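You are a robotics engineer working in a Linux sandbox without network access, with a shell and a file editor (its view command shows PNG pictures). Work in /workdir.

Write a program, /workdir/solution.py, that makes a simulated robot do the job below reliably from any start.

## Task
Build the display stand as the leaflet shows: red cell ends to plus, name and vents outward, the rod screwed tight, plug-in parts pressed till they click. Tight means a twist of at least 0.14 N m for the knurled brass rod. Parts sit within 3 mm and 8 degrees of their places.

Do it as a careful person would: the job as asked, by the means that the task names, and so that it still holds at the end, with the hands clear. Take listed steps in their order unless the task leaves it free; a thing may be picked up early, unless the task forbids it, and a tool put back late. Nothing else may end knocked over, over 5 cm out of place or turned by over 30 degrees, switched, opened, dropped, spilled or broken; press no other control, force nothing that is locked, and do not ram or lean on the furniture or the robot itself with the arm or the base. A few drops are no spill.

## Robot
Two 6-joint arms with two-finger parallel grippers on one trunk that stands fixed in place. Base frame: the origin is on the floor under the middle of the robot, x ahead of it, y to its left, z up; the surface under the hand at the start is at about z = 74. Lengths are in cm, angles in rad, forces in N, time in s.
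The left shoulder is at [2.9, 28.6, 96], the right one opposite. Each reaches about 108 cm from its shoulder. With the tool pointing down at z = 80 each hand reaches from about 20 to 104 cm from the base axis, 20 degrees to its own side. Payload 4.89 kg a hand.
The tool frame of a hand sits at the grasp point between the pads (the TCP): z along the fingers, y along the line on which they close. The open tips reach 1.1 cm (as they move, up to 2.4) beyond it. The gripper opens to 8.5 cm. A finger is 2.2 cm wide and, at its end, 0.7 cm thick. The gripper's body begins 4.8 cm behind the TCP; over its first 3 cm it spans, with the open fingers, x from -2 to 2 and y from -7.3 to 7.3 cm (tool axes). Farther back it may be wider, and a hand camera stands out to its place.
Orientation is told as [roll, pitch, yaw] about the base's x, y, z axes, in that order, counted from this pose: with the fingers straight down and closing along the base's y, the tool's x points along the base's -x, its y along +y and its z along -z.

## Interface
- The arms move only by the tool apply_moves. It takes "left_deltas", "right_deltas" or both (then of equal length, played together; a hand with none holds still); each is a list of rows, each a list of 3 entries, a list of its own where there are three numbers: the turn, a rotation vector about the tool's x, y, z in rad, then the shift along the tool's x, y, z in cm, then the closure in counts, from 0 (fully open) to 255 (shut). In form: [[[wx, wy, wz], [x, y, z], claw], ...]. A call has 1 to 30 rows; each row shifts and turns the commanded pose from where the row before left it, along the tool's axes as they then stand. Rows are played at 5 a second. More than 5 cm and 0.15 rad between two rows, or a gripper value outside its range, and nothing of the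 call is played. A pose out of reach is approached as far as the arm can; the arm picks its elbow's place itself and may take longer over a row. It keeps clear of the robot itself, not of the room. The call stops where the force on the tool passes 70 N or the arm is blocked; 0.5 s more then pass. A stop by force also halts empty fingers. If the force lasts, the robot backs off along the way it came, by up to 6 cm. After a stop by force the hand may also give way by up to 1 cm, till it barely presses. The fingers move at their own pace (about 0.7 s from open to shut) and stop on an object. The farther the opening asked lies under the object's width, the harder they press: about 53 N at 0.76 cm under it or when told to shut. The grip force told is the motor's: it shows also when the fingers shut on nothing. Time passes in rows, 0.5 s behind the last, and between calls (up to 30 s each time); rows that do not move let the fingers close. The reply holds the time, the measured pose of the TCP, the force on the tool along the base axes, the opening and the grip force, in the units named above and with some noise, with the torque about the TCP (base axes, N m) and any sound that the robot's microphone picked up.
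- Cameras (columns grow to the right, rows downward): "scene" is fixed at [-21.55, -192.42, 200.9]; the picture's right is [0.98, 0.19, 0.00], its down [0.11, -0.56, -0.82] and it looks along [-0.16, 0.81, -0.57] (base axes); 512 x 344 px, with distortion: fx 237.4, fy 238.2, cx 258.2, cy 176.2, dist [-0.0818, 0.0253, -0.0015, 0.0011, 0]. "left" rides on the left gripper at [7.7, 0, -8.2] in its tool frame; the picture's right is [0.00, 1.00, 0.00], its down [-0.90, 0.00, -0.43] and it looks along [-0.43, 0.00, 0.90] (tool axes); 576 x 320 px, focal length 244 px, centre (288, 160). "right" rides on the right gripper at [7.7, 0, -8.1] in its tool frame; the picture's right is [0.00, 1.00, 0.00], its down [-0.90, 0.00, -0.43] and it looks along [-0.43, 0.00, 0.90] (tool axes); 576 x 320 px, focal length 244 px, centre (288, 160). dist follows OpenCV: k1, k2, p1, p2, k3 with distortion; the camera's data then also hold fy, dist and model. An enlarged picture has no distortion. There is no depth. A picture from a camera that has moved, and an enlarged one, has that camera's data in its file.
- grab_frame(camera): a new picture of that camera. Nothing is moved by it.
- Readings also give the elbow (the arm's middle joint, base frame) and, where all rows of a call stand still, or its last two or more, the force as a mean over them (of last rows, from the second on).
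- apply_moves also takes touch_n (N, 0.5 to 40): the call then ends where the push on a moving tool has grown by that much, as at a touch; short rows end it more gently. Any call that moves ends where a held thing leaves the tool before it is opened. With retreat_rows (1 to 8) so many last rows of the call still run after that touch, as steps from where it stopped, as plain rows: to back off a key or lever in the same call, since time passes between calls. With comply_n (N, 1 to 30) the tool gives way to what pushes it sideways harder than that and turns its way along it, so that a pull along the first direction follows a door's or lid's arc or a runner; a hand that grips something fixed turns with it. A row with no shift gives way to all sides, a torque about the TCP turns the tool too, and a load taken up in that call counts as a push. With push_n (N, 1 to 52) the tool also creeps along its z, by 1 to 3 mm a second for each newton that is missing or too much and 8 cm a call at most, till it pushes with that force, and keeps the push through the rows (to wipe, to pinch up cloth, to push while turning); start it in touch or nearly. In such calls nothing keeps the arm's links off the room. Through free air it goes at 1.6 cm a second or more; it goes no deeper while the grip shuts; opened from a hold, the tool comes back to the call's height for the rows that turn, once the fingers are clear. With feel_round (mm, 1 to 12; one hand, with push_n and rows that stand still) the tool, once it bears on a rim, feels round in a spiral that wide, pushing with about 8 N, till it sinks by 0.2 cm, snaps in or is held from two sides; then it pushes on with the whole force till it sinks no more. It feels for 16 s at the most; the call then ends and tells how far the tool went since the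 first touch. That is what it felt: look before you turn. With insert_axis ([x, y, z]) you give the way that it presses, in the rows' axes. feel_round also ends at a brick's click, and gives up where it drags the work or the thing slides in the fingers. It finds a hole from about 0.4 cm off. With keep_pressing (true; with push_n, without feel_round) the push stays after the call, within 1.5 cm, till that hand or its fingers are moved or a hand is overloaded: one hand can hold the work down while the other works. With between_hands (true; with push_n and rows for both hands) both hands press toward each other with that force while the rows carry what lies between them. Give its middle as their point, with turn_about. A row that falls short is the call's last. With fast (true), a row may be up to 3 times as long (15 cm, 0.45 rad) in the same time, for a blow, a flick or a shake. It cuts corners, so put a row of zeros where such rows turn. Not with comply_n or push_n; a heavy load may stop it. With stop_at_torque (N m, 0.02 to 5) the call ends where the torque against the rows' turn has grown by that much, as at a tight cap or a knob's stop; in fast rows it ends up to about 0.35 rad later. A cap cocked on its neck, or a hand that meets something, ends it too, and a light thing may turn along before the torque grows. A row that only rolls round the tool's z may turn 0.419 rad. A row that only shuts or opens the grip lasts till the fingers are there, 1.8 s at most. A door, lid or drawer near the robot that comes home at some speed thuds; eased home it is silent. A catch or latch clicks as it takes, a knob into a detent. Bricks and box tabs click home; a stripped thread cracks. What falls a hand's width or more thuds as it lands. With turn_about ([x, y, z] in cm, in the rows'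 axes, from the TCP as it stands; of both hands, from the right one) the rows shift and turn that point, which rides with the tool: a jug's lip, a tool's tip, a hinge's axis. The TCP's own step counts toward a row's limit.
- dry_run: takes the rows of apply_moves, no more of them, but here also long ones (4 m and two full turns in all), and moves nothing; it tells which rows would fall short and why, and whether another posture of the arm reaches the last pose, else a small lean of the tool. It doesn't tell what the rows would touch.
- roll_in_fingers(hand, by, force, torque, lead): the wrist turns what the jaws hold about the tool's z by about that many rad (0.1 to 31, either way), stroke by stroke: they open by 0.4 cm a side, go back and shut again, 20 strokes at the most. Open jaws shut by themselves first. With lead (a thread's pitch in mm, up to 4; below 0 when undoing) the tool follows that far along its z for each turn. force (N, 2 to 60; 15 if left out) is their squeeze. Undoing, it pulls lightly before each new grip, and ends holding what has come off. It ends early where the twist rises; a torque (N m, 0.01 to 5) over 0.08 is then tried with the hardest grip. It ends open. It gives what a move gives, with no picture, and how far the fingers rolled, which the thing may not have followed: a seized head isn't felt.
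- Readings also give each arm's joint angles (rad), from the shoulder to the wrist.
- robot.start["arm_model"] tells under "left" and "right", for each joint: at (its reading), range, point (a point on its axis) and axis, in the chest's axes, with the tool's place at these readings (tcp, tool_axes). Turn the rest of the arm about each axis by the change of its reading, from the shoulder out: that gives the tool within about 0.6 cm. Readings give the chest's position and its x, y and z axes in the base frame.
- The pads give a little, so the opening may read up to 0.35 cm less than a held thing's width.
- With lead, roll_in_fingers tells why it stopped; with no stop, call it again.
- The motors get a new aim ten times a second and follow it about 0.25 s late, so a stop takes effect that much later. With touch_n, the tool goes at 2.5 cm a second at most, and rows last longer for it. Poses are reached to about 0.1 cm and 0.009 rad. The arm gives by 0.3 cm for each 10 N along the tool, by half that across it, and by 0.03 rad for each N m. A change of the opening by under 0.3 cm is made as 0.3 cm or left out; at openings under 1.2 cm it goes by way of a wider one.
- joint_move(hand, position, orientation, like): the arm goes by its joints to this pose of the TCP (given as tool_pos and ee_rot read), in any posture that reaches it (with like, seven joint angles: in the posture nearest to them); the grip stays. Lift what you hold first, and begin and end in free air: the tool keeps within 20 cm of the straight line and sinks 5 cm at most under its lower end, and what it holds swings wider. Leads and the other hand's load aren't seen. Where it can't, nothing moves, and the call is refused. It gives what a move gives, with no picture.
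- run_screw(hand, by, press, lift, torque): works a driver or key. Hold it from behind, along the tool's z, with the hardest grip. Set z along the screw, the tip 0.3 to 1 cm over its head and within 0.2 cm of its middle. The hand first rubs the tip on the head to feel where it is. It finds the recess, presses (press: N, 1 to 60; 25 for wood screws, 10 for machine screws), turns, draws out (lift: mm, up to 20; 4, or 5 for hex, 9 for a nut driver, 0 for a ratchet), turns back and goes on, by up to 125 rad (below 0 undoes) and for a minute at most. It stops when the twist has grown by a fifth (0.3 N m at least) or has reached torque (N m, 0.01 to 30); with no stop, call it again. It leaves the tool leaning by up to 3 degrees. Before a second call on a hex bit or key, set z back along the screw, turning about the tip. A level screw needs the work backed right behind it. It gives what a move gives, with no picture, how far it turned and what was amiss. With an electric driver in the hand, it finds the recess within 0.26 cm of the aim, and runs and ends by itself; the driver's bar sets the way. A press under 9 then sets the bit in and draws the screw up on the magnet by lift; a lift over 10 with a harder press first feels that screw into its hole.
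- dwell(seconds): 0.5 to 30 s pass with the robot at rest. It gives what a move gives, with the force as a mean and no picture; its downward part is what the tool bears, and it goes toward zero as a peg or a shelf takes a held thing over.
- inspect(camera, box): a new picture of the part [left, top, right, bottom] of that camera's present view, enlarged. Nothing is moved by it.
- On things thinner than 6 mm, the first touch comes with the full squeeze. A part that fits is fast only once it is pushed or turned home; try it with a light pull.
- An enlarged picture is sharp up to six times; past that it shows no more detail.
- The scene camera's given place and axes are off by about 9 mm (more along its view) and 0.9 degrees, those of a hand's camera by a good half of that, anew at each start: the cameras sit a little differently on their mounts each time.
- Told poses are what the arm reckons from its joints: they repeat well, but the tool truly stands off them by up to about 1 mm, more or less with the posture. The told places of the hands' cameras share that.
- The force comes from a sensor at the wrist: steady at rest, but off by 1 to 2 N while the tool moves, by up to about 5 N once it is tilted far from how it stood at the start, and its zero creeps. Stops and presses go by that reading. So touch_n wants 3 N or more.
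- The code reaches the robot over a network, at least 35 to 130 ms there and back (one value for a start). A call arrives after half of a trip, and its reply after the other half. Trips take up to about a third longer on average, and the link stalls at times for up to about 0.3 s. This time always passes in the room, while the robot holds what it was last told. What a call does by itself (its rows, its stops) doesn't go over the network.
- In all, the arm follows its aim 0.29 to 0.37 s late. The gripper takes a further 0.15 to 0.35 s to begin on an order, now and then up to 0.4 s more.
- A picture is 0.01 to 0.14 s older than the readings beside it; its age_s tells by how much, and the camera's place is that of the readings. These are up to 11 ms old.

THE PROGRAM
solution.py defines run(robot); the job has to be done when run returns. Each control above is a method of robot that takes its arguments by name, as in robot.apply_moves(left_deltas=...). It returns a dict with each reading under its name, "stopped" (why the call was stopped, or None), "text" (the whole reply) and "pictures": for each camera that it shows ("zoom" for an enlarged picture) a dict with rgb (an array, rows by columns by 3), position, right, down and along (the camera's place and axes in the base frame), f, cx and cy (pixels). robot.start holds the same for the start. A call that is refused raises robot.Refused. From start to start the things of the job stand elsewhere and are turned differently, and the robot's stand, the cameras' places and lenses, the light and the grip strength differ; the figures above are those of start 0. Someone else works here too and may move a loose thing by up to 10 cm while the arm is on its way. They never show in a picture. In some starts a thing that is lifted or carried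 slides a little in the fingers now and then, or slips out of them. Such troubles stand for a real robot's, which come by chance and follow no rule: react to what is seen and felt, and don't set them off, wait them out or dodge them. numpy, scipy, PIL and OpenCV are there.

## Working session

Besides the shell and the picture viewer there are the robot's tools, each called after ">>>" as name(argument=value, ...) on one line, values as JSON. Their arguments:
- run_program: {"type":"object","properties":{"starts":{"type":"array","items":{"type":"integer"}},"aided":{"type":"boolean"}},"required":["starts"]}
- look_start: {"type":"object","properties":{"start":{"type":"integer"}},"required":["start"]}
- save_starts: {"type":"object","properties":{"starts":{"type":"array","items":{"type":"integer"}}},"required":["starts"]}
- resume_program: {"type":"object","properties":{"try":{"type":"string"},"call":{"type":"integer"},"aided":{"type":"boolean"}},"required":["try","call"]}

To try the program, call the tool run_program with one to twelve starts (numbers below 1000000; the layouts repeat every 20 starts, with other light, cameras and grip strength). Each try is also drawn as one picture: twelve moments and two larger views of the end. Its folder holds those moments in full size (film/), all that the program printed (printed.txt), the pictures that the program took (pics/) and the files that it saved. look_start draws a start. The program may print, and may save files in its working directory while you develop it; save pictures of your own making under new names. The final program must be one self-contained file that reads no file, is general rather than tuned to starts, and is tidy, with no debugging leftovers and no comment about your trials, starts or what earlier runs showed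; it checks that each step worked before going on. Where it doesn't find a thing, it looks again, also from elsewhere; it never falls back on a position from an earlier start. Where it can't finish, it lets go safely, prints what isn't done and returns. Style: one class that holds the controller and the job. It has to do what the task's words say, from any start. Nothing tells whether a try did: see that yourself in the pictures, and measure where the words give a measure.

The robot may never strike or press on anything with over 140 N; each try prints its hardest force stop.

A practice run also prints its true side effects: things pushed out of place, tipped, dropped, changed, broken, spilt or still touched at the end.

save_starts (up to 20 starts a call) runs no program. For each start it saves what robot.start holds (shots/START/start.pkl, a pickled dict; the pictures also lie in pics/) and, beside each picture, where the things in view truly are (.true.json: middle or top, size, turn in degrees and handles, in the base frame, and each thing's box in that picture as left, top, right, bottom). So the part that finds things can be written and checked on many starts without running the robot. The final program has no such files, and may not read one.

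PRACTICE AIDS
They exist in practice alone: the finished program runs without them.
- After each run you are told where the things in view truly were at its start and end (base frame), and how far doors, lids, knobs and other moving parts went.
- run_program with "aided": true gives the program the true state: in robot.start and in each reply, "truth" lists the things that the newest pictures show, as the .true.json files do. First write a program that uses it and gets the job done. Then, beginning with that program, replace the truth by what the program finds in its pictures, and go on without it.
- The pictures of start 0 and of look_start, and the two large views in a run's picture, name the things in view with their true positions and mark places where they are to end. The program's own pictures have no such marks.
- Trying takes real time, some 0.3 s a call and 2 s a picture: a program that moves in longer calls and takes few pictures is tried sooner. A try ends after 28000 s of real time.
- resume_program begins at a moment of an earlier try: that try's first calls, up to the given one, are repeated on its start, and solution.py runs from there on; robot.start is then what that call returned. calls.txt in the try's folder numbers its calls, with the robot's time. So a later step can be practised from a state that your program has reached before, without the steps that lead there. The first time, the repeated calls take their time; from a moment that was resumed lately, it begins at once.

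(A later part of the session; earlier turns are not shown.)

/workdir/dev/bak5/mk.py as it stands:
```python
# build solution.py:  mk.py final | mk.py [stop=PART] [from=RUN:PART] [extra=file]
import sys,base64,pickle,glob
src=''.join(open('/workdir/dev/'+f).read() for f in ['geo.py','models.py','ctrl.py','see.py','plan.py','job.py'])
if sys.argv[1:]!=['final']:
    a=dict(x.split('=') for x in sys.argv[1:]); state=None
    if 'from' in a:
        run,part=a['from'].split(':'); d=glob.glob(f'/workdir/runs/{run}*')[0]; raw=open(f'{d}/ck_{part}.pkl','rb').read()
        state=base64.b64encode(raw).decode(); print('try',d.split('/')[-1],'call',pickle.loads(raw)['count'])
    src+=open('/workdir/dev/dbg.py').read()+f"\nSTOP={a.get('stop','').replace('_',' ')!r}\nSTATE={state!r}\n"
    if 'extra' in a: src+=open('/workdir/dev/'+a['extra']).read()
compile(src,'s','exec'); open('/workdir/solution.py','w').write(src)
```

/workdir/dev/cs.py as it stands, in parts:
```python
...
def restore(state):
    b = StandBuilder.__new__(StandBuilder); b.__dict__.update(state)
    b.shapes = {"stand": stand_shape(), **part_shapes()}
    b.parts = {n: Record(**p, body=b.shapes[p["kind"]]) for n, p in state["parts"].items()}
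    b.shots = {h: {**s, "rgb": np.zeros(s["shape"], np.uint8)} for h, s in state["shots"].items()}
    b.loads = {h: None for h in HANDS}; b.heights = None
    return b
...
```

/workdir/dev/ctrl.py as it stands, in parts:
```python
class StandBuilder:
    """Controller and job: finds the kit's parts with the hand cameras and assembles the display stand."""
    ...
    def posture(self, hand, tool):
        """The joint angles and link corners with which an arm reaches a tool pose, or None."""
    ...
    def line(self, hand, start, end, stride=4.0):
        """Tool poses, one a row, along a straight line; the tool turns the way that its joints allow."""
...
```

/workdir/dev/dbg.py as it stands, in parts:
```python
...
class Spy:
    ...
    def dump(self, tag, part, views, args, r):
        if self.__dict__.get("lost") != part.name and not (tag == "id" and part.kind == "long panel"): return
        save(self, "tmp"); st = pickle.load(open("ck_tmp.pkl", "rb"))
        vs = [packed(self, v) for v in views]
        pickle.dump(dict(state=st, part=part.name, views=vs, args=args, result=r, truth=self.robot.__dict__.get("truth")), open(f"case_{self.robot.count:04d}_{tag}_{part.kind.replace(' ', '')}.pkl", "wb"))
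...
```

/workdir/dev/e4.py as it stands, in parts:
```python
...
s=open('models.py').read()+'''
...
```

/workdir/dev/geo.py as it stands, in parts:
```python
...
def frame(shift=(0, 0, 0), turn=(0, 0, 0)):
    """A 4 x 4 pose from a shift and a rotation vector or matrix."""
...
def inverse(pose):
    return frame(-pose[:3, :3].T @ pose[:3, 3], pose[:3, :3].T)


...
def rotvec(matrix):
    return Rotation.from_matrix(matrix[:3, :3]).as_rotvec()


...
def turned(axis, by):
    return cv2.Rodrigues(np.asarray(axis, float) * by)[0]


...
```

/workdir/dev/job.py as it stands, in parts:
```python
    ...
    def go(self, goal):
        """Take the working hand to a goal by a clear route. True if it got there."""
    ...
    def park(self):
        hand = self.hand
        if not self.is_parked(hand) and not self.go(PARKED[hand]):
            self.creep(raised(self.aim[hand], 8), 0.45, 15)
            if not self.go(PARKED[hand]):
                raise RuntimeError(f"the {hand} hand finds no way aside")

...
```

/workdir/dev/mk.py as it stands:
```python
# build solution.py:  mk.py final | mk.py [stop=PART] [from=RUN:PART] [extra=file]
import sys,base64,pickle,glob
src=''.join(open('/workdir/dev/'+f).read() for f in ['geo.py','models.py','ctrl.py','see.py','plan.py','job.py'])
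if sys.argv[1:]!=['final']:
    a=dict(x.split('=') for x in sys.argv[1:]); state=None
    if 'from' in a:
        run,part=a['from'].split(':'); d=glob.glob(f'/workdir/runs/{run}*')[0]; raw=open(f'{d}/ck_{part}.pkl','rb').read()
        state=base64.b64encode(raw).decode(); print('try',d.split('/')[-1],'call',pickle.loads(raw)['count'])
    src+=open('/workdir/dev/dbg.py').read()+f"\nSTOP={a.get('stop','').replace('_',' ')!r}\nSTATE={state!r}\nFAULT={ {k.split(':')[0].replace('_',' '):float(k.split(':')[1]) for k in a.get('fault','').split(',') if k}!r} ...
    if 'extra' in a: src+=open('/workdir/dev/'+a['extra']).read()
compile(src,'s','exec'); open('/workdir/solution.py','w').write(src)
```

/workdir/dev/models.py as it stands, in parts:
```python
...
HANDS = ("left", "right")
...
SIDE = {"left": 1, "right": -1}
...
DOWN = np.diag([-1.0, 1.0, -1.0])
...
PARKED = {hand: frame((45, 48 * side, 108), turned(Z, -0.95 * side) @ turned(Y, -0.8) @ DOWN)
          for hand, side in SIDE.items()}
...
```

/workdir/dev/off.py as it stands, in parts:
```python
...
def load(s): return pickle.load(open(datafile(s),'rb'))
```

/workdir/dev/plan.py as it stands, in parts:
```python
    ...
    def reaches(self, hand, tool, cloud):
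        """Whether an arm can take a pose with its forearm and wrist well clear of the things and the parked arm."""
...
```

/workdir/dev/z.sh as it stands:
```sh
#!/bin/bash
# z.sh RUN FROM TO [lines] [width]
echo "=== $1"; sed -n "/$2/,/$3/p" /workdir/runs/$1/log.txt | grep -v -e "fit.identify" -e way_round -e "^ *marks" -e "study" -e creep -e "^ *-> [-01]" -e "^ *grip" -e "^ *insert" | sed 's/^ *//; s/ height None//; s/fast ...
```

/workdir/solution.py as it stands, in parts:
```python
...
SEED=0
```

```bash
cd /workdir/dev; ./z.sh 029_start127 "install dimmer" END 70 330; ls ../runs/029_start127/ck_dimmer*; grep -n -i -e "^[A-Z_, ]* = " models.py | cut -c1-150; sed -n '/^def grasps/,/^def [a-f,h-z]/p' models.py
```

```text
=== 029_start127
install dimmer @151
found dimmer <[42.47 42.01 76.65] 112> 
plan left rest w0.88 take<[38.83 40.72 76.89] 177> give<[37.61 12.07 76.75] 177> 31s
gl dimmer #160 0.68 0.51 [.001 -.014 .]
gl dimmer #163 0.67 -0.05 [-.06 -.015 -.001]
side dimmer #166 0.65 0.000 raw 0.002 off [.16 .02 .22] 
weigh dimmer #167 0.71 0.25 [.01 .01 -.03] [-. . .01] 
set_down <[41.43 11.55 76.5] 112> @167
side dimmer #169 0.77 0.000 raw 0.004 off [.16 -.03 .16] 
weigh dimmer #170 0.53 0.25 [-.06 .05 .01] [. . .01] 
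#172 t326 l n11 touc3 p[37.69 12.04 76.94] f[-0.1, 0.2, 0.8] w0.89 stopped in row 8: TOUCH
after dimmer  
found dimmer <[41.73 11.05 75.99] 108> 
plan left rest w0.88 take<[38.17 11.99 76.95] 178> give<[37.68 10.46 76.87] 178> 12s
gl dimmer #183 0.51 0.57 [-.005 -.045 -.]
gl dimmer #186 0.62 0.46 [-.014 .011 -.]
side dimmer #189 0.78 -0.000 raw -0.007 off [.16 -.03 .11] 
weigh dimmer #190 0.50 0.20 [.02 .03 .03] [. . -.06] 
set_down <[38.27 6.82 75.92] 108> @190
side dimmer #192 0.75 -0.058 raw -0.113 off [.02 -.15 -.25] 
weigh dimmer #193 0.62 0.09 [.06 . -.05] [. -.06 .02] 
#195 t376 l n11 touc3 p[37.71 10.32 77.21] f[0.1, 0.3, 0.6] w0.89 stopped in row 6: TOUCH
after dimmer  
found dimmer <[38.18 6.74 75.98] 108> 
plan right rest w1.78 take<[37.81 10.23 76.31] 117> give<[37.2 7.54 76.97] 135> 
found dimmer <[38.08 6.74 75.99] 108> 
plan right rest w1.78 take<[37.72 10.23 76.31] 117> give<[37.17 7.56 76.96] 135> 
#212 t428 r n20  p[36.48 11.12 80.59] f[-0.5, -0.9, -1.6] w3.79 right hand out of reach, approached as far as the arm can: row 16 (row 16: the arm would meet the other arm; short by 0.9 cm and 0.105 rad)
#213 t429 r n6  p[36.49 11.12 80.6] f[-0.5, -1.1, -1.4] w3.79 right hand out of reach, approached as far as the arm can: row 1 (row 1: the arm would meet the other arm; short by 0.6 cm and 0.07 rad)
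#214 t430 r n6  p[36.49 11.12 80.59] f[-0.6, -1.0, -1.7] w3.79 right hand out of reach, approached as far as the arm can: row 1 (row 1: the arm would meet the other arm; short by 0.6 cm and 0.07 rad)
-> False 24s
after dimmer  
found dimmer <[38.12 6.74 75.93] 108> 
plan right rest w1.78 take<[37.8 10.15 76.84] 132> give<[37.67 8.91 76.7] 120> 
#222 t446 r n13  p[36.55 11.86 80.81] f[-0.1, -0.6, -1.3] w3.79 right hand out of reach, approached as far as the arm can: row 11 (row 11: the arm would meet the other arm; short by 0.4 cm and 0.035 rad)
#223 t447 r n3  p[36.56 11.86 80.83] f[0.2, -0.8, -1.7] w3.79 right hand out of reach, approached as far as the arm can: row 1 (row 1: the arm would meet the other arm; short by 0.8 cm and 0.07 rad)
#224 t448 r n3  p[36.56 11.86 80.83] f[-0.1, -0.7, -1.4] w3.79 right hand out of reach, approached as far as the arm can: row 1 (row 1: the arm would meet the other arm; short by 0.8 cm and 0.07 rad)
-> False 11s
after dimmer  
found dimmer <[38.11 6.72 75.96] 108> 
plan right rest w1.78 take<[37.75 10.21 76.28] 117> give<[37.17 7.56 76.96] 135> 
#232 t464 r n20  p[36.47 11.17 80.46] f[-0.2, -1.2, -0.9] w3.79 right hand out of reach, approached as far as the arm can: row 16 (row 16: the arm would meet the other arm; short by 0.9 cm and 0.105 rad)
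#233 t465 r n6  p[36.49 11.17 80.47] f[0.1, -1.1, -1.1] w3.79 right hand out of reach, approached as far as the arm can: row 1 (row 1: the arm would meet the other arm; short by 0.5 cm and 0.07 rad)
#234 t466 r n6  p[36.49 11.16 80.46] f[-0.1, -0.5, -1.0] w3.79 right hand out of reach, approached as far as the arm can: row 1 (row 1: the arm would meet the other arm; short by 0.6 cm and 0.07 rad)
-> False 14s
after dimmer  
found dimmer <[38.1 6.74 75.97] 108> 
plan right rest w1.78 take<[37.78 10.15 76.87] 132> give<[37.67 8.91 76.7] 120> 
#242 t489 r n13  p[36.56 11.83 80.81] f[0.0, -1.2, -0.9] w3.79 right hand out of reach, approached as far as the arm can: row 11 (row 11: the arm would meet the other arm; short by 0.4 cm and 0.035 rad)
#243 t490 r n3  p[36.55 11.82 80.82] f[0.1, -1.0, -0.9] w3.79 right hand out of reach, approached as far as the arm can: row 1 (row 1: the arm would meet the other arm; short by 0.8 cm and 0.07 rad)
#244 t491 r n3  p[36.55 11.82 80.82] f[0.1, -1.0, -1.1] w3.79 right hand out of reach, approached as far as the arm can: row 1 (row 1: the arm would meet the other arm; short by 0.8 cm and 0.07 rad)
-> False 28s
after dimmer  
found dimmer <[38.12 6.74 75.96] 108> 
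plan right rest w1.78 take<[37.76 10.23 76.28] 117> give<[37.17 7.56 76.96] 135> 
#252 t514 r n20  p[36.51 11.16 80.5] f[-0.7, -1.1, -1.0] w3.79 right hand out of reach, approached as far as the arm can: row 16 (row 16: the arm would meet the other arm; short by 0.9 cm and 0.105 rad)
#253 t515 r n6  p[36.49 11.14 80.5] f[-0.1, -1.4, -0.9] w3.79 right hand out of reach, approached as far as the arm can: row 1 (row 1: the arm would meet the other arm; short by 0.6 cm and 0.07 rad)
#254 t516 r n6  p[36.5 11.15 80.5] f[-0.2, -1.3, -1.0] w3.79 right hand out of reach, approached as far as the arm can: row 1 (row 1: the arm would meet the other arm; short by 0.6 cm and 0.07 rad)
-> False 21s
after dimmer  
found dimmer <[38.11 6.73 75.95] 108> 
plan right rest w1.78 take<[37.79 10.14 76.86] 132> give<[37.67 8.91 76.7] 120> 
#262 t540 r n13  p[36.54 11.86 80.8] f[-0.6, -1.1, -0.9] w3.79 right hand out of reach, approached as far as the arm can: row 11 (row 11: the arm would meet the other arm; short by 0.4 cm and 0.035 rad)
#263 t540 r n3  p[36.54 11.85 80.81] f[-0.3, -1.0, -0.8] w3.79 right hand out of reach, approached as far as the arm can: row 1 (row 1: the arm would meet the other arm; short by 0.8 cm and 0.07 rad)
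#264 t541 r n3  p[36.54 11.85 80.81] f[-0.3, -0.7, -0.9] w3.79 right hand out of reach, approached as far as the arm can: row 1 (row 1: the arm would meet the other arm; short by 0.8 cm and 0.07 rad)
-> False 25s
after dimmer  
found dimmer <[38.1 6.73 75.98] 108> 
plan right rest w1.78 take<[37.73 10.22 76.3] 117> give<[37.17 7.56 76.96] 135> 
#272 t565 r n20  p[36.51 11.13 80.44] f[-0.4, -1.4, -1.5] w3.79 right hand out of reach, approached as far as the arm can: row 16 (row 16: the arm would meet the other arm; short by 0.9 cm and 0.105 rad)
../runs/029_start127/ck_dimmer_151.pkl
../runs/029_start127/ck_dimmer_174.pkl
../runs/029_start127/ck_dimmer_197.pkl
../runs/029_start127/ck_dimmer_214.pkl
../runs/029_start127/ck_dimmer_224.pkl
../runs/029_start127/ck_dimmer_234.pkl
../runs/029_start127/ck_dimmer_244.pkl
../runs/029_start127/ck_dimmer_254.pkl
../runs/029_start127/ck_dimmer_264.pkl
../runs/029_start127/ck_dimmer_274.pkl
../runs/029_start127/ck_dimmer_284.pkl
../runs/029_start127/ck_dimmer_294.pkl
../runs/029_start127/ck_dimmer_304.pkl
../runs/029_start127/ck_dimmer_314.pkl
5:BOARD = ((-13.5, 18.5), (-40.0, 40.0))
6:BOARD_THICK = 0.9
7:TABLE = 74.0
8:OPEN = 8.53
9:HANDS = ("left", "right")
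10:OTHER = {"left": "right", "right": "left"}
11:SIDE = {"left": 1, "right": -1}
12:LEAST_BEND = 0.3
13:NEAREST = 33.0
14:FARTHEST_ACROSS = 32.0
15:APPROACH = 4.5
16:LIFT = 4.0
17:HOVER = 3.5
18:GIVE = 0.03
19:TWIST = 0.22
21:ATTITUDES = sorted(product((0, -0.8, 0.8, -1.6, 1.6, -2.4, 2.4), (0, -0.3, 0.35, -0.6, 0.7)),
24:GAUGING = [(0, 0.3, np.pi, 0.1), (0, 0, np.pi - 1, 0.6), (-1.3, -0.1, np.pi - 1.3, 0.5), (0, -0.35, np.pi, 0.75),
27:SIDES = [(np.pi - 1.1, 0.45), (np.pi, 0.8), (np.pi + 1.1, 0.45), (np.pi + 2.2, 0.6), (np.pi - 2.2, 0.6),
29:LENS_PLAY = np.array([0.5, 0.5, 0.5, 0.015, 0.015, 0.015, 0.01])
30:DOWN = np.diag([-1.0, 1.0, -1.0])
32:PARKED = {hand: frame((45, 48 * side, 108), turned(Z, -0.95 * side) @ turned(Y, -0.8) @ DOWN)
34:MIDAIR = np.array([48.0, 0.0, 93.0])
35:UNDER = frame(turn=np.pi * X)
36:ALONG = frame(turn=np.pi / 2 * X)
37:PROFILE = frame(turn=np.c_[Y, Z, X])
38:LEAFLET = prism([(21, -0.9), (41, -0.9), (33.5, 26)], -23, 23, "white", ALONG)
39:LABEL = box((-13.5, -11), (26, 39), (0, 0), "wood")
40:RACK = {"name panel": frame((5, 25.5, 0)), "vent panel": frame((10, 25.5, 0), np.pi * Z),
42:KINDS = {"weight": "weight", "front cell": "cell", "back cell": "cell", "dimmer": "dimmer", "relay": "relay",
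46:SIGNS = {"lid": {"brown": 3.0}, "relay": {"orange": 0.8}, "cell": {"green": 0.8}, "head": {"red": 1.0, "black": 1.4},
50:RESTS = {"lid": [Z], "relay": [Z, X, Y], "cell": [Z], "head": [Z, X, -Z], "flange": [Z, X], "rod": [Z, (1, 0, -0.1)],
53:ROUND = ("weight", "flange", "rod", "knob", "head")
54:SPINS = [frame(turn=step * np.pi / 12 * Z) for step in range(24)]
55:FLIPS = [*SPINS[::12], frame((0, 0, 4.4), np.pi * X), frame((0, 0, 4.4), np.pi * Y)]
56:SYMMETRIES = {"weight": SPINS + [frame((0, 0, 1.61), np.pi * X) @ spin for spin in SPINS],
62:HOLDS = {
85:SEATS = {
101:PLUG_INS = ("cell", "dimmer", "relay", "knob", "head")
102:PANELS = ("long panel", "end panel")
103:LOOKALIKES = {"relay": Rotation.create_group("O").as_matrix(), "lid": [np.pi * Z], "knob": [np.pi * X],
109:    solids = [box((-5.7, 5.7), (-10.5, 10.5), (0, 1), "brown"), box((-5.7, -5.2), (-2, 2), (1, 1), "wood"),
113:    post = [((4.4, 5.7), (9.2, 10.5)), ((5.145, 5.7), (8.7, 9.2)), ((3.9, 4.455), (8.7, 9.2)),
118:        holder = frame((1.9 * side, 5.5, 0))
130:    pegs = [box((x - 0.3, x + 0.3), (y - 0.3, y + 0.3), (0, 0.6), "wood") for x in (-3.95, -6.05, -8.45, -10.55)
139:    samples = [skin(solid, 0.3) for solid in fixtures()] + [skin(LEAFLET, 1.5), rims(box(*BOARD, (0, 0), "board"), 0.4)]
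152:        side = [(length / 2 - 0.3, 0), (length / 2, 0.6), (length / 2, 4.4)]
155:    boss = [(2.37, -1.8), (2.37, 1.8), (1.8, 2.37), (-1.8, 2.37), (-2.37, 1.8), (-2.37, -1.8), (-1.8, -2.37),
157:    shaft = frame((0, 1.3, 0))
197:    half, tip = width / 2, finger_reach(width)
198:    link = np.array([(half + 0.1, tip - 3.75), (0.3, -8.2), (6.4 + 0.1 * half, -8.2), (6.4 + 0.15 * half, -6.3),
200:    solids = [box((-1.1, 1.1), (side * half, side * (half + 0.67)), (tip - 3.75, tip), "black") for side in (-1, 1)]
213:    samples = [rows[:, :3] for solid in gripper(width) for rows in (rims(solid, 0.4), skin(solid, 0.7))]
220:    found, leans = [], np.radians(np.r_[-180:-70:10, -70:71:5, 80:180:10])
221:    sides = (1,) if any(np.allclose(turn, SPINS[12]) for turn in SYMMETRIES[kind]) else (1, -1)
224:            along = turned(axis, lean) @ (X if axis is Z else -Z)
225:            ahead = np.cross(side * axis, along)
226:            end_unseen = point[1] * ahead[1] < -2
227:            pose = frame(point + (bite - finger_reach(width)) * along, np.c_[ahead, side * axis, along])
237:    turns, ups = np.array(FLIPS if kind in PANELS else SYMMETRIES[kind])[:, :3, :3], []
247:    body = part_shapes()[kind]
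248:    low, high, scale = body.corners.min(0), body.corners.max(0), min(1, body.radius / 5)
249:    slides = [frame(by * scale * axis) for axis in (X, Y, Z) for by in (-1.3, -0.6, 0.6, 1.3)]
def grasps(kind):
    """Every pose of the tool in a part's frame from which it can be held, the plainest first."""
    found, leans = [], np.radians(np.r_[-180:-70:10, -70:71:5, 80:180:10])
    sides = (1,) if any(np.allclose(turn, SPINS[12]) for turn in SYMMETRIES[kind]) else (1, -1)
    for order, (axis, width, point, bites, most) in enumerate(HOLDS[kind]):
        for (rank, bite), lean, side in product(enumerate(bites), leans, sides):
            along = turned(axis, lean) @ (X if axis is Z else -Z)
            ahead = np.cross(side * axis, along)
            end_unseen = point[1] * ahead[1] < -2
            pose = frame(point + (bite - finger_reach(width)) * along, np.c_[ahead, side * axis, along])
            found.append(Record(pose=pose, width=width,
                                suits={"rest": True, "seat": abs(lean) <= most, "offer": axis is Z},
                                cost=0.04 * order + 0.12 * rank + 0.5 * abs(np.sin(lean)) + 0.3 * end_unseen))
    return sorted(found, key=lambda grasp: grasp.cost)


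@lru_cache(None)
def askew_ups(kind):
```

```bash
cd /workdir; grep -l dry_run dev/*.py *.py runs/*/solution.py | head; cat dev/x1.py | head -30; cat dev/t31.py; cat dev/cs.py; sed -n 28,35p dev/models.py; sed -n 50,101p dev/models.py
```

```text
_restore = restore
def restore(robot, state):
    b = _restore(robot, state); b.reply = robot.start
    b.aim = {h: b.tool(h) for h in HANDS}; b.claw = {h: int(round(255 * (1 - b.width(h) / OPEN))) for h in HANDS}
    b.parts["head"].pose = raised(b.seat(b.parts["head"]), 0.7); b.lost = "head"
    return b
from cs import *
import time
for f in sorted(glob.glob(sys.argv[1]))[int(sys.argv[2]):int(sys.argv[3])]:
    d,b,p,vs=case(f); p.pose=d['result'].pose; p.misses=[]; t=time.time(); s=b.plan(p)
    print(f[-22:-4],carry(inverse(b.stand)@p.pose,p.body.middle).round(1),'up',p.pose[2,:3].round(2),s and (s.hand,s.purpose,s.width,round(tilt(s.take)),round(tilt(s.give)),round(tilt(s.goal))),'%.0fs'%(time.time()-t),flush=True)
# offline replay of identify cases
from t23 import *
def restore(state):
    b = StandBuilder.__new__(StandBuilder); b.__dict__.update(state)
    b.shapes = {"stand": stand_shape(), **part_shapes()}
    b.parts = {n: Record(**p, body=b.shapes[p["kind"]]) for n, p in state["parts"].items()}
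    b.shots = {h: {**s, "rgb": np.zeros(s["shape"], np.uint8)} for h, s in state["shots"].items()}
    b.loads = {h: None for h in HANDS}; b.heights = None
    return b
def case(f):
    d=pickle.load(open(f,'rb')); b=restore(d['state']); vs=[unpack(v) for v in d['views']]
    return d,b,b.parts[d['part']],vs
def tilt(p): return np.degrees(np.arccos(np.clip(p[2,2],-1,1)))
def report(d,p,r):
    m=carry(r.pose,p.body.middle); t=truth(d,d['part'],m)
    if not t: return 0,f'{r.rating:.2f} no truth'
    e=t['centre']-m; tt=t.get('tilt') or 0
    return max(np.abs(e).max(),abs(min(tt,180-tt)-min(tilt(r.pose),180-tilt(r.pose)))/10),f"{r.rating:.2f} err{e.round(2)} tilt {tilt(r.pose):.0f}/{tt} at{carry(inverse(d['state']['stand']),m).round(1)}"
if __name__=='__main__':
    for f in sorted(glob.glob(f'/workdir/runs/{sys.argv[1]}*/case_*_id_{sys.argv[2]}*.pkl')):
        d=pickle.load(open(f,'rb')); b=restore(d['state']); p=b.parts[d['part']]
        e,txt=report(d,p,d['result'])
        if e>.25: print(f[18:-4],len(d['views']),txt)
         (np.pi, 0.1), (0, 0.4)]
LENS_PLAY = np.array([0.5, 0.5, 0.5, 0.015, 0.015, 0.015, 0.01])
DOWN = np.diag([-1.0, 1.0, -1.0])
# A parked hand turns its camera on the other hand's work.
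PARKED = {hand: frame((45, 48 * side, 108), turned(Z, -0.95 * side) @ turned(Y, -0.8) @ DOWN)
          for hand, side in SIDE.items()}
MIDAIR = np.array([48.0, 0.0, 93.0])
UNDER = frame(turn=np.pi * X)
RESTS = {"lid": [Z], "relay": [Z, X, Y], "cell": [Z], "head": [Z, X, -Z], "flange": [Z, X], "rod": [Z, (1, 0, -0.1)],
         "weight": [Z, X], "dimmer": [Z, (1, 0, -0.33), (-1, 0, -0.33), (0, -1, -0.22), (0, 1, -0.7)], "knob": [Z, X],
         "long panel": [Z, X], "end panel": [Z, X, Y]}
ROUND = ("weight", "flange", "rod", "knob", "head")
SPINS = [frame(turn=step * np.pi / 12 * Z) for step in range(24)]
FLIPS = [*SPINS[::12], frame((0, 0, 4.4), np.pi * X), frame((0, 0, 4.4), np.pi * Y)]
SYMMETRIES = {"weight": SPINS + [frame((0, 0, 1.61), np.pi * X) @ spin for spin in SPINS],
              "cell": [frame(turn=step * np.pi / 24 * Y) for step in range(48)],
              "dimmer": SPINS[:1], "relay": SPINS[::12], "long panel": SPINS[:1], "end panel": SPINS[::12],
              "lid": SPINS[:1], "flange": SPINS, "rod": SPINS, "knob": SPINS, "head": SPINS}
# Ways to hold a part: the line on which the fingers close, the width there, a point between the pads, how far the
# tips may reach past it (the best first), and the most that the hand may lean if it is to seat the part so.
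HOLDS = {
    "weight": [(X, 3.98, (0, 0, 0.8), (0.3, 0.1, -0.1), 0.7)],
    "cell": [(X, 1.42, (0, 0, 0), (0.5, 0.35, 0.2), 0.3), *[(X, 1.42, (0, y, 0), (0.5, 0.25), -1) for y in (-2, 2)],
             (Y, 4.8, (0.65, 0, 0), (0.4, 0.1), -1)],
    "dimmer": [(X, 1.92, (0, 1.3, 1.3), (0.6, 0.3), 0.3), (Y, 1.78, (0, 1.3, 1.65), (0.8, 0.55, 0.3), 0.3),
               *[(turned(Z, by) @ Y, 0.88, (0, 1.3, z), (0.33,), -1)
                 for by in (0, -0.28, 0.28, np.pi / 2) for z in (3.7, 4.0, 4.25)]],
    "relay": [(X, 1.5, (0, 0, 0.8), (0.45, 0.2, 0.0), 0.45),
              (Y, 1.9, (0, 0, 0.8), (0.45, 0.2, 0.0, -0.15, -0.3), 0.45)],
    "long panel": [*[(X, 0.6, (0, y, 3.4), (1.0, 0.6), 0.45 if abs(y) < 4 else -1) for y in (-3.3, 3.3, -6.8, 6.8)],
                   *[(Z, 4.4, (0, y, 2.2), (0.6, 0.15), -1) for y in (-4, 4, -7.5, 7.5)],
                   *[(X, 0.6, (0, y, 1.4), (0.6,), -1) for y in (-8, 8)]],
    "end panel": [*[(X, 0.6, (0, y, 3.5), (0.6, 0.3), 0.45) for y in (0, -1.5, 1.5)],
                  *[(Z, 4.4, (0, y, 2.2), (0.6, 0.15), -1) for y in (-3.2, 3.2)],
                  *[(X, 0.6, (0, y, z), (0.5,), -1) for y in (-3.4, 3.4) for z in (2.2, 3.3, 1.1)]],
    "lid": [(axis, 4.74, (0, 0, 1.2), (0.45, 0.25, 0.05, -0.1), 0.45) for axis in (X, Y)],
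    "flange": [(X, 3.4, (0, 0, 0.5), (0.33, 0.15, 0.0), 0.3)],
    "rod": [(X, 1.02, (0, 0, 7.4), (2.0, 1.5), 0.01),
            *[(X, 1.02, (0, 0, z), (0.35, 0.2, 0.05), -1) for z in (3.5, 4.5)]],
    "knob": [(X, 2.34, (0, 0, 0.8), (0.5, 0.3, 0.1, -0.15), 0.3)],
    "head": [(X, 2.4, (0, 0, 0.85), (0.55, 0.3, 0.1, -0.15), 0.45)],
}
# Where each part belongs: what carries it, its pose there, and how far above that it first meets something.
SEATS = {
    "weight": ("stand", frame((0, 0, 1)), 8.05),
    "front cell": ("stand", frame((-1.9, 5.5, 2.1)), 1.1),
    "back cell": ("stand", frame((1.9, 5.5, 2.1)), 1.1),
    "dimmer": ("stand", frame((0, -6, 1.4)), 0.7),
    "relay": ("dimmer", frame((0, -1.5, 0.4)), 0.55),
    "name panel": ("stand", frame((-4.8, 0, 1)), 4.4),
    "vent panel": ("stand", frame((4.8, 0, 1), np.pi * Z), 4.4),
    "left panel": ("stand", frame((0, 9.6, 1), np.pi / 2 * Z), 4.4),
    "right panel": ("stand", frame((0, -9.6, 1), np.pi / 2 * Z), 4.4),
    "lid": ("stand", frame((0, 0, 5.4)), 3.65),
    "flange": ("stand", frame((0, 0, 7.2)), 1.85),
    "rod": ("stand", frame((0, 0, 8.3)), 0.75),
    "knob": ("dimmer", frame((0, 1.3, 4.6)), 0.8),
    "head": ("rod", frame((0, 0, 9.0)), 0.75),
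}
PLUG_INS = ("cell", "dimmer", "relay", "knob", "head")
```

```bash
cd /workdir/dev; cat > x2.py <<'EOF'

def run(robot):
    b = StandBuilder(robot); rng = np.random.default_rng(SEED); out = []; t0 = time.time()
    b.stand = frame((300, 0, 74.9))
    for h in HANDS:
        b.hand = h; b.park()
    for hand in ("right", "left"):
        b.hand = hand; n = 0
        b.go(frame((52, 10 * SIDE[hand], 92), DOWN))
        while n < COUNT:
            spot = np.array([30 + 55 * rng.random() ** 2, rng.uniform(-32, 55) * SIDE[hand], 75.5 + 12 * rng.random() ** 2])
            az = rng.uniform(0, 2 * np.pi); lean = rng.uniform(0, 1.27)
            tool = frame(spot, turned(np.array([np.cos(az), np.sin(az), 0]), lean) @ turned(Z, rng.uniform(-np.pi, np.pi)) @ DOWN)
            if not b.reaches(hand, tool, np.zeros((0, 3))) or abs(tool[2, 1]) > 0.82: continue
            n += 1
            step = inverse(b.aim[hand]) @ tool
            poses = b.line(hand, b.aim[hand], tool)
            poses = poses[::-1][::max(1, len(poses) // 4)][::-1]
            path = [b.aim[hand]] + poses
            steps = [inverse(p) @ q for p, q in zip(path, path[1:])]
            r = robot.dry_run(**{hand + "_deltas": [[rotvec(s).tolist(), s[:3, 3].tolist(), 0] for s in steps]})
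            out.append(dict(hand=hand, poses=poses, text=r["text"], ok=[bool(b.reaches(hand, p, np.zeros((0, 3)))) for p in poses]))
            if n == 1: print({k: str(v)[:300] for k, v in r.items()})
        b.park()
    pickle.dump(dict(out=out, arms=b.arms, aim=b.aim), open("dry.pkl", "wb"))
    print(time.time() - t0)
COUNT = 1200
EOF
python3 mk.py stop=none extra=x2.py
```

```text
(no output)
```

>>> run_program(starts=[127], aided=true)

```text
start 127: the program ran to its end; ended at 233 s after 2406 calls; force stops 0; side effects: none; picture: runs/030_start127/film.png
truly, at the start (base frame, cm): ballast weight middle [38.5, 25.9, 74.8], turned -4.0 degrees; name panel middle [62.0, 32.5, 77.1], turned -90.0 degrees; vent panel middle [67.0, 32.5, 77.1], turned -90.0 degrees; end panel middle [72.0, 38.0, 77.1], turned -90.0 degrees; end panel middle [72.0, 26.5, 77.1], turned -90.0 degrees; stand lid middle [66.5, -19.5, 75.8], turned -90.0 degrees; brass flange middle [55.0, -10.0, 75.4], turned -90.0 degrees; green cell middle [46.2, 10.9, 75.6], turned -147.0 degrees; green cell middle [51.9, 31.0, 75.6], turned -90.0 degrees; dimmer board middle [40.5, 40.4, 75.6], turned -58.0 degrees; orange relay middle [63.0, 48.9, 74.7], turned -174.0 degrees; knurled brass rod middle [56.9, -16.1, 75.8], turned 12.0 degrees; padded rod head middle [55.6, -27.3, 75.8], turned 171.0 degrees; dimmer knob middle [46.3, -6.9, 75.7], turned 107.0 degrees; stand floor middle [57.0, 7.0, 79.4], turned -90.0 degrees; blue project board middle [59.5, 7.0, 74.9], turned -90.0 degrees
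truly, at the end (base frame, cm): ballast weight middle [38.5, 25.9, 74.8], turned -4.0 degrees; name panel middle [62.0, 32.5, 77.1], turned -90.0 degrees; vent panel middle [67.0, 32.5, 77.1], turned -90.0 degrees; end panel middle [72.0, 38.0, 77.1], turned -90.0 degrees; end panel middle [72.0, 26.5, 77.1], turned -90.0 degrees; stand lid middle [66.5, -19.5, 75.8], turned -90.0 degrees; brass flange middle [55.0, -10.0, 75.4], turned -90.0 degrees; green cell middle [46.2, 10.9, 75.6], turned -147.0 degrees; green cell middle [51.9, 31.0, 75.6], turned -90.0 degrees; dimmer board middle [40.5, 40.4, 75.6], turned -58.0 degrees; orange relay middle [63.0, 48.9, 74.7], turned -174.0 degrees; knurled brass rod middle [56.9, -16.1, 75.8], turned 12.0 degrees; padded rod head middle [55.6, -27.3, 75.8], turned 171.0 degrees; dimmer knob middle [46.3, -6.9, 75.7], turned 107.0 degrees; blue t-shirt middle [74.8, 62.3, 78.4], its own corners (two of the hem, then the upper outer ends) [[74.0, 71.7, 74.3], [76.6, 61.3, 74.2], [61.9, 70.4, 75.2], [80.7, 69.2, 74.1]], the middle of its top edge [71.6, 51.3, 74.5], 12% lying open
{'stopped': 'None', 'text': 'every row is in reach', 'every row is in reach': '', 'truth': "[{'name': 'ballast weight', 'centre': [38.5, 25.9, 74.8], 'size': [4.0, 4.0, 1.6], 'yaw': -4.0, 'tilt': 0, 'foot_top_z': [74.0, 75.6]}, {'name': 'name panel', 'centre': [62.0, 32.5, 77.1], 'size': [18.2, 0.6, 4.4], 'yaw': -90.0, 'tilt': 0, 'foot_top_z': [74.9, 79.3]}, {'name': 'vent panel', 'centre'", 'pictures': '{}'}
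{'stopped': 'None', 'text': 'every row is in reach', 'every row is in reach': '', 'truth': "[{'name': 'ballast weight', 'centre': [38.5, 25.9, 74.8], 'size': [4.0, 4.0, 1.6], 'yaw': -4.0, 'tilt': 0, 'foot_top_z': [74.0, 75.6]}, {'name': 'name panel', 'centre': [62.0, 32.5, 77.1], 'size': [18.2, 0.6, 4.4], 'yaw': -90.0, 'tilt': 0, 'foot_top_z': [74.9, 79.3]}, {'name': 'vent panel', 'centre'", 'pictures': '{}'}
537.7094783782959
```

```bash
cd /workdir/dev; head -12 t23.py; cat > t40.py <<'EOF'
from cs import *
import re, collections
d=pickle.load(open('/workdir/runs/030_start127/dry.pkl','rb'))
b=restore(pickle.load(open('/workdir/runs/029_start127/ck_dimmer_151.pkl','rb')))
c=collections.Counter()
bad=[]
for o in d['out']:
    n=len(o['poses'])
    m=dict(re.findall(r'row (\d+): ([^;)]*)',o['text']))
    o['why']=m.get(str(n)); c[(o['hand'],o['why'], bool(m))]+=1
print(c)
print([o['text'] for o in d['out'] if o['text']!='every row is in reach'][:6])
EOF
export OMP_NUM_THREADS=1 OPENBLAS_NUM_THREADS=1; python3 t40.py
```

```text
from har import *
import glob,collections
def unpack(d):
    v=Record(**{k:x for k,x in d.items() if k not in('png','tones')}); v.rgb=cv2.imdecode(d['png'],1); v.image=v.rgb.astype(np.float32)
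    t=cv2.imdecode(d['tones'],-1); v.tones=np.ascontiguousarray(t).view('<i4')[...,0]-1; return v
def truth(d,part,m):
    t=d['truth'] or []
    if isinstance(t,dict): t=[x for v in t.values() for x in (v if isinstance(v,list) else [])]
    key={"front cell":"cell","back cell":"cell","dimmer":"dimmer board","left panel":"end panel","right panel":"end panel","rod":"brass rod"}.get(part,part)
    c=[x for x in t if key in x['name'] and 'centre' in x]
    return min(c,key=lambda x:np.linalg.norm(x['centre']-m)) if c else None
if __name__=='__main__':
Counter({('right', None, False): 1181, ('left', None, False): 1180, ('left', 'the arm would meet the other arm', True): 14, ('right', "the arm would meet the robot's body", True): 9, ('right', 'the arm would meet the other arm', True): 8, ('left', "the arm would meet the robot's body", True): 5, ('right', None, True): 2, ('left', None, True): 1})
['right hand would fall short: row 5 (row 5: the arm would meet the other arm; short by 7.6 cm and 0.733 rad; no clear posture reaches the last pose from here; it does with the tool turned by [0.279, 0.436, -0.052] rad about the base axes)', "right hand would fall short: row 5 (row 5: the arm would meet the robot's body; short by 0.3 cm and 0.017 rad; no clear posture reaches the last pose from here; it does with the tool turned by [-0.157, 0.209, -0.017] rad about the base axes)", 'right hand would fall short: row 5 (row 5: the arm would meet the other arm; short by 5.1 cm and 0.122 rad; no clear posture reaches the last pose from here; it does with the tool turned by [0.087, 0.436, -0.279] rad about the base axes)', 'right hand would fall short: row 5 (row 5: the arm would meet the other arm; short by 1.2 cm and 0.07 rad; no clear posture reaches the last pose from here; it does with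 the tool turned by [0.227, -0.122, 0.052] rad about the base axes)', 'right hand would fall short: row 5 (row 5: the arm would meet the other arm; short by 2.1 cm and 0.017 rad; no clear posture reaches the last pose from here; it does with the tool turned by [0.367, 0.367, -0.105] rad about the base axes)', 'right hand would fall short: row 5 (row 5: the arm would meet the other arm; short by 3.8 cm and 0.209 rad; no clear posture reaches the last pose from here; it does with the tool turned by [0.035, 0.244, -0.052] rad about the base axes)']
```

```bash
cd /workdir/dev; cat >> t40.py <<'EOF'
np.set_printoptions(precision=0,suppress=True,linewidth=200)
print(b.arms['left'].points, b.posture('left',PARKED['left']).corners)
for o in d['out']:
    t=o['poses'][-1]; s=np.array([1,-SIDE[o['hand']],1]); P=b.posture(o['hand'],t)
    o['c']=np.r_[P.corners,[t[:3,3]]]*s
    if o['why']: print(o['why'][-9:],re.findall(r'short by ([\d.]+) cm and ([\d.]+)',o['text'])[-1],*o['c'])
EOF
python3 t40.py | tail -n +3
```

```text
[[  6.  42.  96.]
 [ 10.  29.  96.]
 [ 10.  29.  96.]
 [ -1.  39. 138.]
 [ 36.  51. 131.]
 [ 40.  39. 131.]
 [ 49.  42. 121.]] [[ -2.  29. 136.]
 [ 19.  61. 128.]
 [ 30.  54. 128.]
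 [ 35.  62. 125.]]
other arm ('7.6', '0.733') [ 16. -11. 124.] [ 28.  22. 107.] [ 16.  26. 107.] [ 20.  35. 104.] [30. 26. 85.]
ot's body ('0.3', '0.017') [  0. -40. 138.] [ 18. -44. 103.] [ 21. -31. 103.] [ 30. -33. 105.] [ 33. -33.  80.]
other arm ('5.1', '0.122') [ 19. -10. 120.] [ 33.  22. 103.] [ 21.  27. 103.] [25. 36. 98.] [31. 22. 79.]
other arm ('1.2', '0.07') [ 19. -14. 126.] [ 33.  13. 101.] [ 22.  19. 101.] [ 27.  28. 103.] [32. 29. 79.]
other arm ('2.1', '0.017') [ 21. -10. 119.] [ 37.  24. 106.] [ 26.  29. 106.] [ 30.  38. 103.] [32. 29. 80.]
other arm ('3.8', '0.209') [ 20. -11. 121.] [34. 18. 99.] [22. 24. 99.] [27. 33. 98.] [34. 27. 76.]
other arm ('2.5', '0.087') [ 17. -17. 129.] [ 29.  12. 105.] [ 18.  17. 105.] [ 22.  26. 107.] [30. 26. 84.]
ot's body ('5.8', '0.244') [ 12. -14. 127.] [  6. -48. 110.] [ 18. -50. 110.] [ 17. -58. 104.] [ 31. -48.  87.]
ot's body ('6.0', '0.454') [ 27.  -6. 106.] [45. 22. 86.] [34. 29. 86.] [39. 37. 90.] [60. 30. 81.]
other arm ('1.5', '0.052') [ 22. -10. 119.] [35. 13. 90.] [24. 19. 90.] [28. 28. 93.] [45. 25. 76.]
ot's body ('1.1', '0.07') [  3. -38. 138.] [ 16. -50. 103.] [ 24. -41. 103.] [ 32. -48. 104.] [ 32. -49.  79.]
ot's body ('0.5', '0.035') [ 10. -43. 138.] [ 19. -47. 100.] [ 24. -35. 100.] [ 33. -39. 101.] [ 38. -33.  78.]
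ot's body ('2.0', '0.157') [  8. -45. 138.] [ 12. -54. 101.] [ 24. -49. 101.] [ 27. -57.  96.] [ 30. -44.  76.]
other arm ('3.2', '0.297') [ 20.  -6. 115.] [ 35.  30. 112.] [ 23.  35. 112.] [ 26.  43. 107.] [30. 29. 87.]
ot's body ('1.9', '0.244') [ 31. -28. 127.] [ 42. -22.  90.] [ 36. -11.  90.] [44. -6. 91.] [ 56. -25.  82.]
ot's body ('7.4', '0.244') [  7. -21. 133.] [  7. -52. 109.] [ 19. -52. 109.] [ 19. -60. 103.] [ 30. -48.  85.]
ot's body ('0.5', '0.017') [ 28.  -8. 110.] [47. 22. 94.] [37. 29. 94.] [42. 37. 97.] [61. 29. 84.]
other arm ('6.1', '0.227') [ 20.  -5. 113.] [ 34.  30. 103.] [ 22.  35. 103.] [25. 42. 97.] [31. 24. 81.]
other arm ('0.5', '0.052') [ 23.  -7. 113.] [40. 25. 97.] [29. 31. 97.] [32. 38. 91.] [41. 22. 76.]
other arm ('2.4', '0.175') [ 23.  -8. 116.] [36. 15. 87.] [25. 21. 87.] [28. 28. 93.] [50. 26. 82.]
other arm ('5.7', '0.192') [ 18. -13. 125.] [ 31.  17. 103.] [ 19.  22. 103.] [ 23.  31. 104.] [30. 31. 81.]
other arm ('0.3', '0.017') [ 16. -19. 130.] [ 28.   7. 103.] [ 17.  12. 103.] [ 21.  21. 102.] [30. 16. 80.]
other arm ('4.9', '0.244') [ 17. -14. 126.] [ 29.  14. 101.] [ 17.  19. 101.] [ 21.  28. 103.] [34. 26. 82.]
other arm ('6.9', '0.541') [ 19.  -5. 113.] [ 32.  30. 104.] [ 20.  35. 104.] [23. 42. 98.] [30. 25. 82.]
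other arm ('1.0', '0.052') [ 23.  -6. 111.] [40. 27. 98.] [29. 33. 99.] [33. 40. 93.] [42. 24. 77.]
other arm ('2.4', '0.157') [ 17. -17. 128.] [ 29.   9. 102.] [ 17.  15. 102.] [ 21.  24. 102.] [30. 21. 80.]
other arm ('1.9', '0.052') [ 20. -13. 123.] [34. 15. 99.] [23. 21. 99.] [27. 28. 94.] [32. 13. 76.]
ot's body ('5.6', '0.157') [ 33. -45. 128.] [ 24. -44.  90.] [ 26. -31.  90.] [ 36. -33.  88.] [ 30. -54.  77.]
other arm ('1.2', '0.052') [ 21. -10. 119.] [ 38.  25. 110.] [ 26.  30. 110.] [ 30.  38. 105.] [30. 26. 84.]
other arm ('5.0', '0.192') [ 16. -15. 127.] [ 27.  12. 100.] [ 15.  16. 100.] [ 18.  25. 104.] [31. 28. 84.]
other arm ('2.2', '0.105') [ 18. -16. 127.] [ 33.  13. 105.] [ 21.  19. 105.] [25. 26. 99.] [35.  9. 85.]
other arm ('3.8', '0.175') [ 21.  -9. 118.] [ 35.  24. 102.] [ 24.  29. 102.] [28. 38. 98.] [44. 25. 86.]
ot's body ('5.7', '0.052') [  5. -38. 138.] [ 12. -54. 103.] [ 24. -50. 103.] [ 27. -58. 100.] [ 31. -50.  78.]
ot's body ('1.2', '0.035') [ 33. -34. 128.] [ 50. -30.  92.] [ 47. -18.  92.] [ 56. -16.  89.] [ 57. -37.  77.]
ot's body ('6.0', '0.454') [31. -8. 98.] [54. 22. 87.] [44. 30. 87.] [50. 37. 89.] [69. 26. 79.]
ot's body ('3.5', '0.192') [ 31. -31. 129.] [ 28. -33.  90.] [ 23. -21.  90.] [ 31. -18.  94.] [ 44. -36.  86.]
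```

```bash
cd /workdir/dev; cat >> t40.py <<'EOF'
print('----')
for cen in [(3,29,96),(6,34,96),(8,33,100),(5,35,102),(3,35,100)]:
    D=[]
    for o in d['out']:
        c=o['c'][:4]; links=np.concatenate([np.linspace(a,b_,4) for a,b_ in zip(c,c[1:])])
        D.append(np.linalg.norm(links-cen,axis=1).min())
    D=np.array(D); w=np.array([str(o['why']).endswith('other arm') for o in d['out']]); ok=np.array([o['why'] is None for o in d['out']])
    print(cen,np.sort(D[w]),[(r,int((D[ok]<r).sum())) for r in (22,24,26,28,30)])
EOF
python3 t40.py | sed -n '/----/,$p'
```

```text
----
(3, 29, 96) [17. 17. 18. 19. 19. 20. 20. 20. 21. 21. 21. 22. 22. 22. 22. 24. 24. 24. 26. 26. 26. 27.] [(22, 3), (24, 6), (26, 19), (28, 47), (30, 88)]
(6, 34, 96) [16. 17. 17. 17. 18. 18. 18. 19. 19. 19. 21. 21. 21. 21. 22. 22. 23. 23. 23. 23. 23. 25.] [(22, 4), (24, 11), (26, 22), (28, 54), (30, 92)]
(8, 33, 100) [12. 13. 13. 14. 14. 15. 15. 16. 16. 17. 17. 18. 18. 19. 19. 19. 19. 21. 21. 21. 22. 22.] [(22, 16), (24, 33), (26, 61), (28, 99), (30, 127)]
(5, 35, 102) [14. 16. 17. 17. 18. 18. 18. 20. 20. 20. 20. 21. 21. 22. 22. 23. 23. 23. 24. 25. 26. 26.] [(22, 4), (24, 6), (26, 18), (28, 43), (30, 72)]
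(3, 35, 100) [17. 18. 18. 19. 20. 20. 20. 22. 22. 22. 22. 23. 23. 24. 24. 25. 25. 26. 26. 26. 27. 27.] [(22, 3), (24, 4), (26, 8), (28, 18), (30, 47)]
```

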